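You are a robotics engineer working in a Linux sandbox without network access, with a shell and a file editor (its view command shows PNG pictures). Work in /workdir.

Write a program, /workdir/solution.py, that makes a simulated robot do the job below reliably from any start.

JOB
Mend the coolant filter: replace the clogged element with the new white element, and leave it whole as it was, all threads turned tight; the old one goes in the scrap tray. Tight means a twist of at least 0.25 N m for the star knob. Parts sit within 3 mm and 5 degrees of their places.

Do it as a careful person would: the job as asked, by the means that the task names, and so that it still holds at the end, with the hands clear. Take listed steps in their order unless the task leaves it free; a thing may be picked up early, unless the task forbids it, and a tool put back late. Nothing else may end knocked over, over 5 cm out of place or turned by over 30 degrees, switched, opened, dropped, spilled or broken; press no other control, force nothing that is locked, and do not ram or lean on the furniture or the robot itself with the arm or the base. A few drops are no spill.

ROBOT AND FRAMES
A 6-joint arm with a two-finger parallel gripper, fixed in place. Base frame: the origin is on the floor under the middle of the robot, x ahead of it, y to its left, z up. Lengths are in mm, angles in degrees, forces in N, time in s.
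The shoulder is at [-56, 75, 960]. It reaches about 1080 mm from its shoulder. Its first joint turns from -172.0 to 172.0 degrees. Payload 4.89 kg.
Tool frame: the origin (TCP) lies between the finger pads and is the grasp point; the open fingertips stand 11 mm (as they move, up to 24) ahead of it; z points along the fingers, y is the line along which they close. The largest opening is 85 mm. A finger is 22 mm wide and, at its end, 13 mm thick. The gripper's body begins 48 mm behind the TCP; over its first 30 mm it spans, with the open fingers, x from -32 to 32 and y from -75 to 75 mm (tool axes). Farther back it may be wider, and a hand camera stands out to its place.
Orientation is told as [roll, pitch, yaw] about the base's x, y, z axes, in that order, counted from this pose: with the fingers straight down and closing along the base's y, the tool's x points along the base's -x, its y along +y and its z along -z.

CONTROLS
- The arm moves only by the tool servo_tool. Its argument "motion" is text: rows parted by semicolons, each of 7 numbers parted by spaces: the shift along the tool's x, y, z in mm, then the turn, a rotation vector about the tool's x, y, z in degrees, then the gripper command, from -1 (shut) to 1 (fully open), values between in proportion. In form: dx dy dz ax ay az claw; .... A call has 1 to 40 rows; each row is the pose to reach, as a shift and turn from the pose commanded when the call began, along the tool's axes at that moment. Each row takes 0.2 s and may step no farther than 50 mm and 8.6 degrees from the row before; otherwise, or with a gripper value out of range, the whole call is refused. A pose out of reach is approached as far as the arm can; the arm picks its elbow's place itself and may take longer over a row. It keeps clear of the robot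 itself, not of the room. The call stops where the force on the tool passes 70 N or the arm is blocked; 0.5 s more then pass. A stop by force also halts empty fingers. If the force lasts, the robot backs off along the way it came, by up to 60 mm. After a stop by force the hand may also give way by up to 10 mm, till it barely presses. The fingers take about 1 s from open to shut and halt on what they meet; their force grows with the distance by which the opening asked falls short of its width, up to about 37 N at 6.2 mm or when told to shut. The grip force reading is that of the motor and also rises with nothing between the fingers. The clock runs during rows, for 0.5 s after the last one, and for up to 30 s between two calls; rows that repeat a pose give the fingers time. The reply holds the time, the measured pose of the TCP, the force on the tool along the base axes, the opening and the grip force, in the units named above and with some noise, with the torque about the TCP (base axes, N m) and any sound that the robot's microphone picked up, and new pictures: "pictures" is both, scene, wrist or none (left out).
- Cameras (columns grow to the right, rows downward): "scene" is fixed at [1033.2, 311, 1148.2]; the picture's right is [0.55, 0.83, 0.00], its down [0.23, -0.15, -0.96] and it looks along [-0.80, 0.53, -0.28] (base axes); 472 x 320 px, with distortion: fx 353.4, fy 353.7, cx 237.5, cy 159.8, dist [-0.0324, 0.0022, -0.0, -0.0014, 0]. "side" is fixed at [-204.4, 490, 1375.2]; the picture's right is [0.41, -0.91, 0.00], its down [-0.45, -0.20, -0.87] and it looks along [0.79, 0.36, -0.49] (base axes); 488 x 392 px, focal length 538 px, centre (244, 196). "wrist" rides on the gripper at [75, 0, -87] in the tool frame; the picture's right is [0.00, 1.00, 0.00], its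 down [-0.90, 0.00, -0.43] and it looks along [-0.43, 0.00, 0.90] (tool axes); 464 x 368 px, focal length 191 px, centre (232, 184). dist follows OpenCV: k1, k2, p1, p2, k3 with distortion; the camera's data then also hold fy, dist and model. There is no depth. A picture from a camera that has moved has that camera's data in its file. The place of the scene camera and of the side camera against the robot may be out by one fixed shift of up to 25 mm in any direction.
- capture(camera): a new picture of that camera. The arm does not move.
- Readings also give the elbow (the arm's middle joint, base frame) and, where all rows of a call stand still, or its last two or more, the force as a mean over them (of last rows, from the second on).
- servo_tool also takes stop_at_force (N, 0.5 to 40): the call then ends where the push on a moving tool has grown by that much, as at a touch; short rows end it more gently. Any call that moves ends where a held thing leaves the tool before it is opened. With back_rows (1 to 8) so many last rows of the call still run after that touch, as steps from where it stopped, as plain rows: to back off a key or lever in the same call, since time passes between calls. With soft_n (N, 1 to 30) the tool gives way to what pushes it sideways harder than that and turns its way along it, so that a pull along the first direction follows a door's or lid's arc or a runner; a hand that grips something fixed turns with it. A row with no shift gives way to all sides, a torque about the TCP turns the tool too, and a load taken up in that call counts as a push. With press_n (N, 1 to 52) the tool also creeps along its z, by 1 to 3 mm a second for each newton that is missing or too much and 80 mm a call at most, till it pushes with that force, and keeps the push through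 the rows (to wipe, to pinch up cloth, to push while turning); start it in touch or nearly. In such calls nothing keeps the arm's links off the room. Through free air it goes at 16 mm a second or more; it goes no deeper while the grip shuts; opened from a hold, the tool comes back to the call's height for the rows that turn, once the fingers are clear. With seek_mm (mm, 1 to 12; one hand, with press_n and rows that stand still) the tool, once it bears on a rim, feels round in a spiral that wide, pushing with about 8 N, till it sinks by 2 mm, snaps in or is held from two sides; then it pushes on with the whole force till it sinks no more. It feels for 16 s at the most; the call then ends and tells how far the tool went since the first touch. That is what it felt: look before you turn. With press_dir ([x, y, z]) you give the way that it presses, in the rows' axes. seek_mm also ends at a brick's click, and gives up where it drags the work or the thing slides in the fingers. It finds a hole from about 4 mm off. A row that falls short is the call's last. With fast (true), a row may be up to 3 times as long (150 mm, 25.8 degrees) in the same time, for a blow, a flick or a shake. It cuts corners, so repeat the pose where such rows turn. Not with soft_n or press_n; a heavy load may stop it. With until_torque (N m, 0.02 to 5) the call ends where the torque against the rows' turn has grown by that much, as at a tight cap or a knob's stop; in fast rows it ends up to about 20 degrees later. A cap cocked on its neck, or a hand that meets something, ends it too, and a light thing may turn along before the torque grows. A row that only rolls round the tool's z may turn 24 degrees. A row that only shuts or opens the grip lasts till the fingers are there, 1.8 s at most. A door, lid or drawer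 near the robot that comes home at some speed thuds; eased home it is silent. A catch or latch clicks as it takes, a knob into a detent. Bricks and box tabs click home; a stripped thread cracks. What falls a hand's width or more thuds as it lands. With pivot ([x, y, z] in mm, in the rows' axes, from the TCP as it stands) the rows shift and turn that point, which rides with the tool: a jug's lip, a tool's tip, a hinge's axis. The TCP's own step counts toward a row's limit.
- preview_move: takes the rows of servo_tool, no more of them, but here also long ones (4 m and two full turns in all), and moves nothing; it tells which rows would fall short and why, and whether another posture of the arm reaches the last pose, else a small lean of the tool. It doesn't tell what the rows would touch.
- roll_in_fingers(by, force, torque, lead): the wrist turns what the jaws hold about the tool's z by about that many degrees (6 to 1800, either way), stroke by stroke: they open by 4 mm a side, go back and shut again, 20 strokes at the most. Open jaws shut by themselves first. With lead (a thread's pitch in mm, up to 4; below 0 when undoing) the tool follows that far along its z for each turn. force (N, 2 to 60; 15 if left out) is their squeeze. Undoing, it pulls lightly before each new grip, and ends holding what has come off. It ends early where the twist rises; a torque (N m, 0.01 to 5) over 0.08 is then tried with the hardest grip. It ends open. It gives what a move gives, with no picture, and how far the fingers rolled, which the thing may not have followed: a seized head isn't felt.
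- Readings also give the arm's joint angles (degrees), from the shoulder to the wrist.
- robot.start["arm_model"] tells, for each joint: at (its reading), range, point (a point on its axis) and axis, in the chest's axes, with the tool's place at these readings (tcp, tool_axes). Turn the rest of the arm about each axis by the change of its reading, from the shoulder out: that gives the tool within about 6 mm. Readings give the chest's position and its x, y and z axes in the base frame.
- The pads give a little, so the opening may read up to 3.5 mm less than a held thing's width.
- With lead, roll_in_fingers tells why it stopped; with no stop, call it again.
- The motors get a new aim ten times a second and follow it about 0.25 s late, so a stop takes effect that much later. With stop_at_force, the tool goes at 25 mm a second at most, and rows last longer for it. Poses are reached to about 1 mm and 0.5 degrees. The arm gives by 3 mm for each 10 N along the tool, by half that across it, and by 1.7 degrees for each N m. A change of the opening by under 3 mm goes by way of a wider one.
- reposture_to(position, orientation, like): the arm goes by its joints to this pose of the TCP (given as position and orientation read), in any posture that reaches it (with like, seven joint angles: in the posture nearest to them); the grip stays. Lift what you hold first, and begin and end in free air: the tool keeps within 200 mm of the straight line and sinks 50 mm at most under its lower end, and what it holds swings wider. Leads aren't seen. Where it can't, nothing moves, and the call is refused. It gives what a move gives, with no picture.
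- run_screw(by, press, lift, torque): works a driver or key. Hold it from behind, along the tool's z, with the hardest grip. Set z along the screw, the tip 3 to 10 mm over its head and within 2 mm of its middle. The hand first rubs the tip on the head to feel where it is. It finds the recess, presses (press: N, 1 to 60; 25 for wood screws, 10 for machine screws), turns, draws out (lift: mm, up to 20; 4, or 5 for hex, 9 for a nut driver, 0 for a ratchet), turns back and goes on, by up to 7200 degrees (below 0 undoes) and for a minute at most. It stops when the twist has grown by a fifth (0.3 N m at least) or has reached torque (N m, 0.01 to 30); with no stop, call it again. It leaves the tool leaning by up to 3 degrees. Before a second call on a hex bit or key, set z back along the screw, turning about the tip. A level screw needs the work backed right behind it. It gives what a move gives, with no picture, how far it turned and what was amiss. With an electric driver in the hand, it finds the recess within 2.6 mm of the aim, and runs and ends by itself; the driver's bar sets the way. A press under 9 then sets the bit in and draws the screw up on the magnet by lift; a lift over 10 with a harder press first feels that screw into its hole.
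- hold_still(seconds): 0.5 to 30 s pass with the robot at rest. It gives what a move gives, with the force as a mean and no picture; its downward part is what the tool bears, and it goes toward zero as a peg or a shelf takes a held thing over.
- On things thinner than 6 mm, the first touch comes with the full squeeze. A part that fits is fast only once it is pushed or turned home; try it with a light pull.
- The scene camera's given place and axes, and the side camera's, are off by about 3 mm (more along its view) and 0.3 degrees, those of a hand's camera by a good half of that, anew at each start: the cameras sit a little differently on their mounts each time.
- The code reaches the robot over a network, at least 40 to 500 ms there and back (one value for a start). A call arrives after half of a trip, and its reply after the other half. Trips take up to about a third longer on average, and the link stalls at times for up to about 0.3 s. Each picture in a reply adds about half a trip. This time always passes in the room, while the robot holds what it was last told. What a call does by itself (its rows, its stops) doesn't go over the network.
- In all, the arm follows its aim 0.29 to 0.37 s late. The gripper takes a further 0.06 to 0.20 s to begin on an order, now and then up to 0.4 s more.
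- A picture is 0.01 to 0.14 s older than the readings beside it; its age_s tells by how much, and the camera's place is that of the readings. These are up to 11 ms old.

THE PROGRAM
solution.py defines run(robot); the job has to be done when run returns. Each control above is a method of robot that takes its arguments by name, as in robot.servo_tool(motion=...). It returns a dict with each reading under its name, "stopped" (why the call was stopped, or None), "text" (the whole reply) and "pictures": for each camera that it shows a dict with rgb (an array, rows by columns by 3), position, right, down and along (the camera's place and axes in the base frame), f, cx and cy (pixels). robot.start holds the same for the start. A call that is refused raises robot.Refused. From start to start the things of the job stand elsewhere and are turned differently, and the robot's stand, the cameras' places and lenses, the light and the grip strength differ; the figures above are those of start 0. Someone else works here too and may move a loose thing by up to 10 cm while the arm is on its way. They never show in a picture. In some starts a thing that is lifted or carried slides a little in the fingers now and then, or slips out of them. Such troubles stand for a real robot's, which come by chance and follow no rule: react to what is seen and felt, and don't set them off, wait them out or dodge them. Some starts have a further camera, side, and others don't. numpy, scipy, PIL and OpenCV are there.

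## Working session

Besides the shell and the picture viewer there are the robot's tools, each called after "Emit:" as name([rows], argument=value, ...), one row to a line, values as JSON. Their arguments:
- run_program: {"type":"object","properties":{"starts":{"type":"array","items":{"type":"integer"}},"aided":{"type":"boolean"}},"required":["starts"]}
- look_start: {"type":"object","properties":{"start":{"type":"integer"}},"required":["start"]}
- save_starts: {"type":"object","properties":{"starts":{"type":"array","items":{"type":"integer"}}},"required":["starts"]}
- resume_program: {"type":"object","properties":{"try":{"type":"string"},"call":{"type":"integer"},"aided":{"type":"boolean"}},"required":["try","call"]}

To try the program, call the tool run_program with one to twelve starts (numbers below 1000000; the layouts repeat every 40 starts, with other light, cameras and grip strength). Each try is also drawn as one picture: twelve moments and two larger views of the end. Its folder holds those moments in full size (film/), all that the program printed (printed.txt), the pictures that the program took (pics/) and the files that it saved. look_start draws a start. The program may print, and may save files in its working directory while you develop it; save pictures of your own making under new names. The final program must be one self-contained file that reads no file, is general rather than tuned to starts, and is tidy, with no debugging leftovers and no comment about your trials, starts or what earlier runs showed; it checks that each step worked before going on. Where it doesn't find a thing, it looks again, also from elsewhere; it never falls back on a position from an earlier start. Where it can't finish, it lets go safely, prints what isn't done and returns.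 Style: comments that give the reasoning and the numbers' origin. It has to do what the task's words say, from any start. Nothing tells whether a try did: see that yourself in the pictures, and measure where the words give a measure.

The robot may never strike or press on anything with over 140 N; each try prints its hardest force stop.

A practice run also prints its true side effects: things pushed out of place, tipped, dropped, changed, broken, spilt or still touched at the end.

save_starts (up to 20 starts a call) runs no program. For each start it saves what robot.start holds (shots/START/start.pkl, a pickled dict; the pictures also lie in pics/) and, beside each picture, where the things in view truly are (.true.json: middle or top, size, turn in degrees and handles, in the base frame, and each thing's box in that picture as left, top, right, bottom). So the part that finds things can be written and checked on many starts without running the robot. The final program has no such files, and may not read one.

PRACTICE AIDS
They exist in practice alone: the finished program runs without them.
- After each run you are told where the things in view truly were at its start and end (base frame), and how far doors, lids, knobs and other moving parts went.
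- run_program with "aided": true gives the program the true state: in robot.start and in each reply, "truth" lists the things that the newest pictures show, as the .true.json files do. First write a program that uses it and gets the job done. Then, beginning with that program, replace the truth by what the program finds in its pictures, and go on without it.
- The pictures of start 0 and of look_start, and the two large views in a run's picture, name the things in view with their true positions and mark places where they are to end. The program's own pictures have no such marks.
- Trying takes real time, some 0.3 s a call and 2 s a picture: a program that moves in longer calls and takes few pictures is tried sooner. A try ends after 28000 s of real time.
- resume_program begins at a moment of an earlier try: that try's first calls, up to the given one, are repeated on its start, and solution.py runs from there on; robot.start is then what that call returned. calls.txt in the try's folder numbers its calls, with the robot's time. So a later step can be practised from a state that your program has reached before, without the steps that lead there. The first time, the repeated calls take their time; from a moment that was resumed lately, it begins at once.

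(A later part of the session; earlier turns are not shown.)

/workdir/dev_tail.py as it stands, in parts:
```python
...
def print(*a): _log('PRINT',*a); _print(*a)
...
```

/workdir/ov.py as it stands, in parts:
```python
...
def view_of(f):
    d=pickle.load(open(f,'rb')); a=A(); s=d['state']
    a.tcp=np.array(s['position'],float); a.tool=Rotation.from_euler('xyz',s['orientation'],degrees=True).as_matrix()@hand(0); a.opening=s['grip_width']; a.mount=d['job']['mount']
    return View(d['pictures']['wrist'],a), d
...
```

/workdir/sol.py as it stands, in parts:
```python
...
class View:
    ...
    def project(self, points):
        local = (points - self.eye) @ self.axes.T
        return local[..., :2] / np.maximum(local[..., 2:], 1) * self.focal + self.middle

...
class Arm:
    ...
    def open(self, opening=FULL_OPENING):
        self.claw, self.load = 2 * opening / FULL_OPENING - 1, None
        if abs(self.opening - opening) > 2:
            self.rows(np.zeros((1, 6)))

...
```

Emit:
run_program(starts=[1,2,6,8,9,12], aided=true)

```text
start 1: the program ran to its end; ended at 292 s after 141 calls; force stops 0; side effects: set collet tipped; set collet was pushed out of place; picture: runs/018_start1/film.png
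truly, at the start (base frame, mm): white element middle [366.0, 851.0, 776.0], turned -62.0 degrees; filter canister middle [380.0, 695.0, 827.0], turned 0.0 degrees; star knob middle [380.0, 695.0, 887.0], turned 0.0 degrees; filter scrap tray top [550.0, 705.0, 744.0], turned 0.0 degrees
truly, at the end (base frame, mm): white element middle [203.0, 761.0, 776.0], turned -39.0 degrees; filter canister middle [259.0, 793.0, 768.0], turned 65.0 degrees; star knob middle [267.0, 677.0, 753.0], turned 179.0 degrees; clogged element middle [251.0, 623.0, 776.0], turned -41.0 degrees; filter scrap tray top [550.0, 705.0, 744.0], turned 0.0 degrees; black air tube middle [90.0, 707.0, 743.0]; red-ringed collet middle [209.0, 851.0, 751.0], turned 35.0 degrees; black tube plug middle [109.0, 841.0, 747.0], turned 0.0 degrees; green air tube middle [18.0, 712.0, 743.0]; black tube plug middle [71.0, 841.0, 747.0], turned 0.0 degrees; green tube plug middle [37.0, 841.0, 747.0], turned 0.0 degrees; green tube plug middle [-1.0, 841.0, 747.0], turned 0.0 degrees
star knob dropped at [250. 670. 739.] -> {'name': 'star knob', 'centre': [267.0, 677.0, 753.0], 'size': [42.0, 38.0, 26.0], 'yaw': 179.0, 'tilt': 180, 'foot_top_z': [740.0, 766.0]}
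no pose gives that view
canister dropped at [230. 760. 739.] -> {'name': 'filter canister', 'centre': [259.0, 793.0, 768.0], 'size': [56.0, 56.0, 94.0], 'yaw': 65.0, 'tilt': 90, 'foot_top_z': [729.0, 807.0]}
no pose gives that view
clogged element dropped at [220. 605. 739.] -> {'name': 'clogged element', 'centre': [251.0, 623.0, 776.0], 'size': [40.0, 40.0, 72.0], 'yaw': -41.0, 'tilt': 0, 'foot_top_z': [740.0, 812.0]}
no pose gives that view
white element dropped at [195. 725. 739.] -> {'name': 'white element', 'centre': [203.0, 761.0, 776.0], 'size': [40.0, 40.0, 72.0], 'yaw': -39.0, 'tilt': 0, 'foot_top_z': [740.0, 812.0]}
no pose gives that view
The filter is mended.

start 2: the program ran to its end; ended at 286 s after 142 calls; force stops 0; side effects: none; picture: runs/018_start2/film.png
truly, at the start (base frame, mm): white element middle [258.0, 619.0, 776.0], turned -84.0 degrees; filter canister middle [430.0, 645.0, 827.0], turned 0.0 degrees; star knob middle [430.0, 645.0, 887.0], turned 0.0 degrees; filter scrap tray top [600.0, 655.0, 744.0], turned 0.0 degrees
truly, at the end (base frame, mm): white element middle [239.0, 711.0, 760.0], turned 13.0 degrees; filter canister middle [334.0, 709.0, 768.0], turned -12.0 degrees; star knob middle [292.0, 535.0, 753.0], turned 53.0 degrees; clogged element middle [512.0, 534.0, 760.0], turned 7.0 degrees; filter scrap tray top [600.0, 655.0, 744.0], turned 0.0 degrees; red-ringed collet middle [275.0, 785.0, 760.0], turned -2.0 degrees; black air tube middle [140.0, 657.0, 743.0]; black tube plug middle [159.0, 791.0, 747.0], turned 0.0 degrees; black tube plug middle [121.0, 791.0, 747.0], turned 0.0 degrees; green air tube middle [68.0, 662.0, 743.0]; green tube plug middle [87.0, 791.0,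 747.0], turned 0.0 degrees; green tube plug middle [49.0, 791.0, 747.0], turned 0.0 degrees; filter leaflet middle [423.0, 987.0, 873.0], turned -1.0 degrees
star knob dropped at [325. 730. 739.] -> {'name': 'star knob', 'centre': [292.0, 535.0, 753.0], 'size': [42.0, 38.0, 26.0], 'yaw': 53.0, 'tilt': 180, 'foot_top_z': [740.0, 766.0]}
no pose gives that view
canister dropped at [325. 730. 739.] -> {'name': 'filter canister', 'centre': [334.0, 709.0, 768.0], 'size': [56.0, 56.0, 94.0], 'yaw': -12.0, 'tilt': 90, 'foot_top_z': [736.0, 800.0]}
no pose gives that view
clogged element dropped at [515. 545. 739.] -> {'name': 'clogged element', 'centre': [512.0, 534.0, 760.0], 'size': [40.0, 40.0, 72.0], 'yaw': 7.0, 'tilt': 90, 'foot_top_z': [732.0, 788.0]}
no pose gives that view
white element dropped at [230. 725. 739.] -> {'name': 'white element', 'centre': [239.0, 711.0, 760.0], 'size': [40.0, 40.0, 72.0], 'yaw': 13.0, 'tilt': 90, 'foot_top_z': [738.0, 782.0]}
no pose gives that view
The filter is mended.

start 6: the program ran to its end; ended at 310 s after 140 calls; force stops 0; side effects: canister on the floor; picture: runs/018_start6/film.png
truly, at the start (base frame, mm): white element middle [303.0, 737.0, 776.0], turned 32.0 degrees; filter canister middle [380.0, 645.0, 827.0], turned 0.0 degrees; star knob middle [380.0, 645.0, 887.0], turned 0.0 degrees; filter scrap tray top [550.0, 655.0, 744.0], turned 0.0 degrees
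truly, at the end (base frame, mm): white element middle [215.0, 717.0, 760.0], turned -98.0 degrees; filter canister middle [245.0, 539.0, 28.0], turned -35.0 degrees; star knob middle [184.0, 638.0, 753.0], turned 144.0 degrees; clogged element middle [259.0, 568.0, 760.0], turned 4.0 degrees; filter scrap tray top [550.0, 655.0, 744.0], turned 0.0 degrees; red-ringed collet middle [225.0, 785.0, 760.0], turned -2.0 degrees; black air tube middle [90.0, 657.0, 743.0]; black tube plug middle [109.0, 791.0, 747.0], turned 0.0 degrees; black tube plug middle [71.0, 791.0, 747.0], turned 0.0 degrees; green air tube middle [18.0, 662.0, 743.0]; green tube plug middle [37.0, 791.0, 747.0], turned 0.0 degrees; green tube plug middle [-1.0, 791.0, 747.0], turned 0.0 degrees; filter leaflet middle [345.0, 1003.0, 873.0], turned 8.0 degrees; yellow-ringed collet middle [465.0, 845.0, 760.0], turned -2.0 degrees
star knob dropped at [255. 610. 739.] -> {'name': 'star knob', 'centre': [184.0, 638.0, 753.0], 'size': [42.0, 38.0, 26.0], 'yaw': 144.0, 'tilt': 0, 'foot_top_z': [740.0, 766.0]}
no pose gives that view
canister dropped at [260. 575. 739.] -> {'name': 'filter canister', 'centre': [245.0, 539.0, 28.0], 'size': [56.0, 56.0, 94.0], 'yaw': -35.0, 'tilt': 90, 'foot_top_z': [-8.0, 64.0]}
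clogged element dropped at [255. 580. 739.] -> {'name': 'clogged element', 'centre': [259.0, 568.0, 760.0], 'size': [40.0, 40.0, 72.0], 'yaw': 4.0, 'tilt': 90, 'foot_top_z': [736.0, 785.0]}
no pose gives that view
white element dropped at [230. 715. 739.] -> {'name': 'white element', 'centre': [215.0, 717.0, 760.0], 'size': [40.0, 40.0, 72.0], 'yaw': -98.0, 'tilt': 90, 'foot_top_z': [735.0, 785.0]}
no pose gives that view
The filter is mended.

start 8: the program ran to its end; ended at 192 s after 93 calls; force stops 0; side effects: none; picture: runs/018_start8/film.png
truly, at the start (base frame, mm): white element middle [354.0, 589.0, 776.0], turned 150.0 degrees; filter canister middle [530.0, 645.0, 827.0], turned 0.0 degrees; star knob middle [530.0, 645.0, 887.0], turned 0.0 degrees; filter scrap tray top [700.0, 655.0, 744.0], turned 0.0 degrees
truly, at the end (base frame, mm): white element middle [354.0, 589.0, 776.0], turned 150.0 degrees; filter canister middle [531.0, 644.0, 827.0], turned 32.0 degrees; star knob middle [450.0, 730.0, 753.0], turned -148.0 degrees; filter scrap tray top [700.0, 655.0, 744.0], turned 0.0 degrees; scrap tray middle [700.0, 655.0, 755.0], turned 0.0 degrees; red-ringed collet middle [375.0, 785.0, 760.0], turned -2.0 degrees; yellow-ringed collet middle [615.0, 845.0, 760.0], turned -2.0 degrees; black air tube middle [240.0, 657.0, 743.0]; black tube plug middle [259.0, 791.0, 747.0], turned 0.0 degrees; filter leaflet middle [519.0, 1021.0, 873.0], turned -2.0 degrees; black tube plug middle [221.0, 791.0, 747.0], turned 0.0 degrees; green air tube middle [168.0, 662.0, 743.0]; green tube plug middle [187.0, 791.0, 747.0], turned 0.0 degrees
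star knob dropped at [405. 710. 740.] -> {'name': 'star knob', 'centre': [450.0, 730.0, 753.0], 'size': [42.0, 38.0, 26.0], 'yaw': -148.0, 'tilt': 180, 'foot_top_z': [740.0, 766.0]}
no pose gives that view
Stopped, as it slipped out of the fingers. Not done: canister, clogged element, white element.

start 9: the program ran to its end; ended at 343 s after 142 calls; force stops 0; side effects: none; picture: runs/018_start9/film.png
truly, at the start (base frame, mm): white element middle [445.0, 814.0, 776.0], turned -105.0 degrees; filter canister middle [430.0, 645.0, 827.0], turned 0.0 degrees; star knob middle [430.0, 645.0, 887.0], turned 0.0 degrees; filter scrap tray top [600.0, 655.0, 744.0], turned 0.0 degrees
truly, at the end (base frame, mm): white element middle [356.0, 727.0, 760.0], turned 135.0 degrees; filter canister middle [309.0, 632.0, 768.0], turned -41.0 degrees; star knob middle [367.0, 563.0, 753.0], turned 180.0 degrees; clogged element middle [223.0, 717.0, 760.0], turned -80.0 degrees; filter scrap tray top [600.0, 655.0, 744.0], turned 0.0 degrees; red-ringed collet middle [275.0, 785.0, 760.0], turned -2.0 degrees; black tube plug middle [159.0, 791.0, 747.0], turned 0.0 degrees; yellow-ringed collet middle [515.0, 845.0, 760.0], turned -2.0 degrees; black air tube middle [140.0, 657.0, 743.0]; black tube plug middle [121.0, 791.0, 747.0], turned 0.0 degrees; green tube plug middle [87.0, 791.0, 747.0], turned 0.0 degrees; filter leaflet middle [505.0, 1020.0, 873.0], turned 6.0 degrees; scrap tray middle [600.0, 655.0, 755.0], turned 0.0 degrees; green air tube middle [68.0, 662.0, 743.0]; green tube plug middle [49.0, 791.0, 747.0], turned 0.0 degrees
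star knob dropped at [300. 620. 739.] -> {'name': 'star knob', 'centre': [367.0, 563.0, 753.0], 'size': [42.0, 38.0, 26.0], 'yaw': 180.0, 'tilt': 180, 'foot_top_z': [740.0, 766.0]}
no pose gives that view
canister dropped at [300. 620. 739.] -> {'name': 'filter canister', 'centre': [309.0, 632.0, 768.0], 'size': [56.0, 56.0, 94.0], 'yaw': -41.0, 'tilt': 90, 'foot_top_z': [730.0, 806.0]}
no pose gives that view
clogged element dropped at [240. 715. 739.] -> {'name': 'clogged element', 'centre': [223.0, 717.0, 760.0], 'size': [40.0, 40.0, 72.0], 'yaw': -80.0, 'tilt': 90, 'foot_top_z': [732.0, 788.0]}
no pose gives that view
white element dropped at [350. 755. 739.] -> {'name': 'white element', 'centre': [356.0, 727.0, 760.0], 'size': [40.0, 40.0, 72.0], 'yaw': 135.0, 'tilt': 90, 'foot_top_z': [733.0, 787.0]}
no pose gives that view
The filter is mended.

start 12: the program ran to its end; ended at 274 s after 140 calls; force stops 0; side effects: set collet tipped; set collet was pushed out of place; picture: runs/018_start12/film.png
truly, at the start (base frame, mm): white element middle [287.0, 588.0, 776.0], turned 48.0 degrees; filter canister middle [430.0, 645.0, 827.0], turned 0.0 degrees; star knob middle [430.0, 645.0, 887.0], turned 0.0 degrees; filter scrap tray top [600.0, 655.0, 744.0], turned 0.0 degrees; green air tube middle [68.0, 662.0, 743.0]; black air tube middle [140.0, 657.0, 743.0]
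truly, at the end (base frame, mm): white element middle [218.0, 677.0, 760.0], turned -88.0 degrees; filter canister middle [376.0, 873.0, 768.0], turned 71.0 degrees; star knob middle [267.0, 751.0, 756.0], turned -76.0 degrees; clogged element middle [364.0, 799.0, 776.0], turned 21.0 degrees; filter scrap tray top [600.0, 655.0, 744.0], turned 0.0 degrees; black air tube middle [140.0, 657.0, 743.0]; red-ringed collet middle [262.0, 792.0, 751.0], turned 46.0 degrees; black tube plug middle [159.0, 791.0, 747.0], turned 0.0 degrees; green air tube middle [68.0, 662.0, 743.0]; black tube plug middle [121.0, 791.0, 747.0], turned 0.0 degrees; green tube plug middle [87.0, 791.0, 747.0], turned 0.0 degrees; green tube plug middle [49.0, 791.0, 747.0], turned 0.0 degrees
star knob dropped at [305. 715. 739.] -> {'name': 'star knob', 'centre': [267.0, 751.0, 756.0], 'size': [42.0, 38.0, 26.0], 'yaw': -76.0, 'tilt': 53, 'foot_top_z': [733.0, 779.0]}
no pose gives that view
canister dropped at [355. 755. 739.] -> {'name': 'filter canister', 'centre': [376.0, 873.0, 768.0], 'size': [56.0, 56.0, 94.0], 'yaw': 71.0, 'tilt': 90, 'foot_top_z': [731.0, 805.0]}
no pose gives that view
clogged element dropped at [355. 760. 739.] -> {'name': 'clogged element', 'centre': [364.0, 799.0, 776.0], 'size': [40.0, 40.0, 72.0], 'yaw': 21.0, 'tilt': 0, 'foot_top_z': [740.0, 812.0]}
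no pose gives that view
white element dropped at [230. 675. 739.] -> {'name': 'white element', 'centre': [218.0, 677.0, 760.0], 'size': [40.0, 40.0, 72.0], 'yaw': -88.0, 'tilt': 90, 'foot_top_z': [736.0, 784.0]}
no pose gives that view
The filter is mended.
```

```bash
cd /workdir && cat > t11.py <<'EOF'
from ov import *
import glob
ims=[];S=[]
for f in sorted(glob.glob('runs/018_start*/*_tip.pkl')):
    v,d=view_of(f)
    for t in d['truth']:
        if t.get('tilt',0)>10 and t['name'] in('star knob','filter canister','white element','clogged element') and t['centre'][2]>730:
            c=np.array(t['centre']); S.append((f,t['name'],c,t['tilt']))
seen=set()
for f,n,c,tilt in S:
    k=(f.split('/')[1],n)
    if k in seen: continue
    seen.add(k); v,d=view_of(f); p=v.project(c[None])[0]
    im=cv2.resize(cv2.getRectSubPix(np.uint8(v.rgb),(66,66),tuple(map(float,p))),None,fx=3.4,fy=3.4,interpolation=cv2.INTER_CUBIC)
    cv2.putText(im,f'{k[0][4:]} {tilt}',(2,12),0,.45,(255,255,0)); ims.append(im)
pickle.dump(S,open('fallen.pkl','wb')); print(len(S),len(ims))
while len(ims)%6: ims.append(ims[0]*0)
cv2.imwrite('v/m.png',np.vstack([np.hstack(ims[i:i+6]) for i in range(0,len(ims),6)])[...,::-1])
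EOF
python3 t11.py
```

```text
39 16
```

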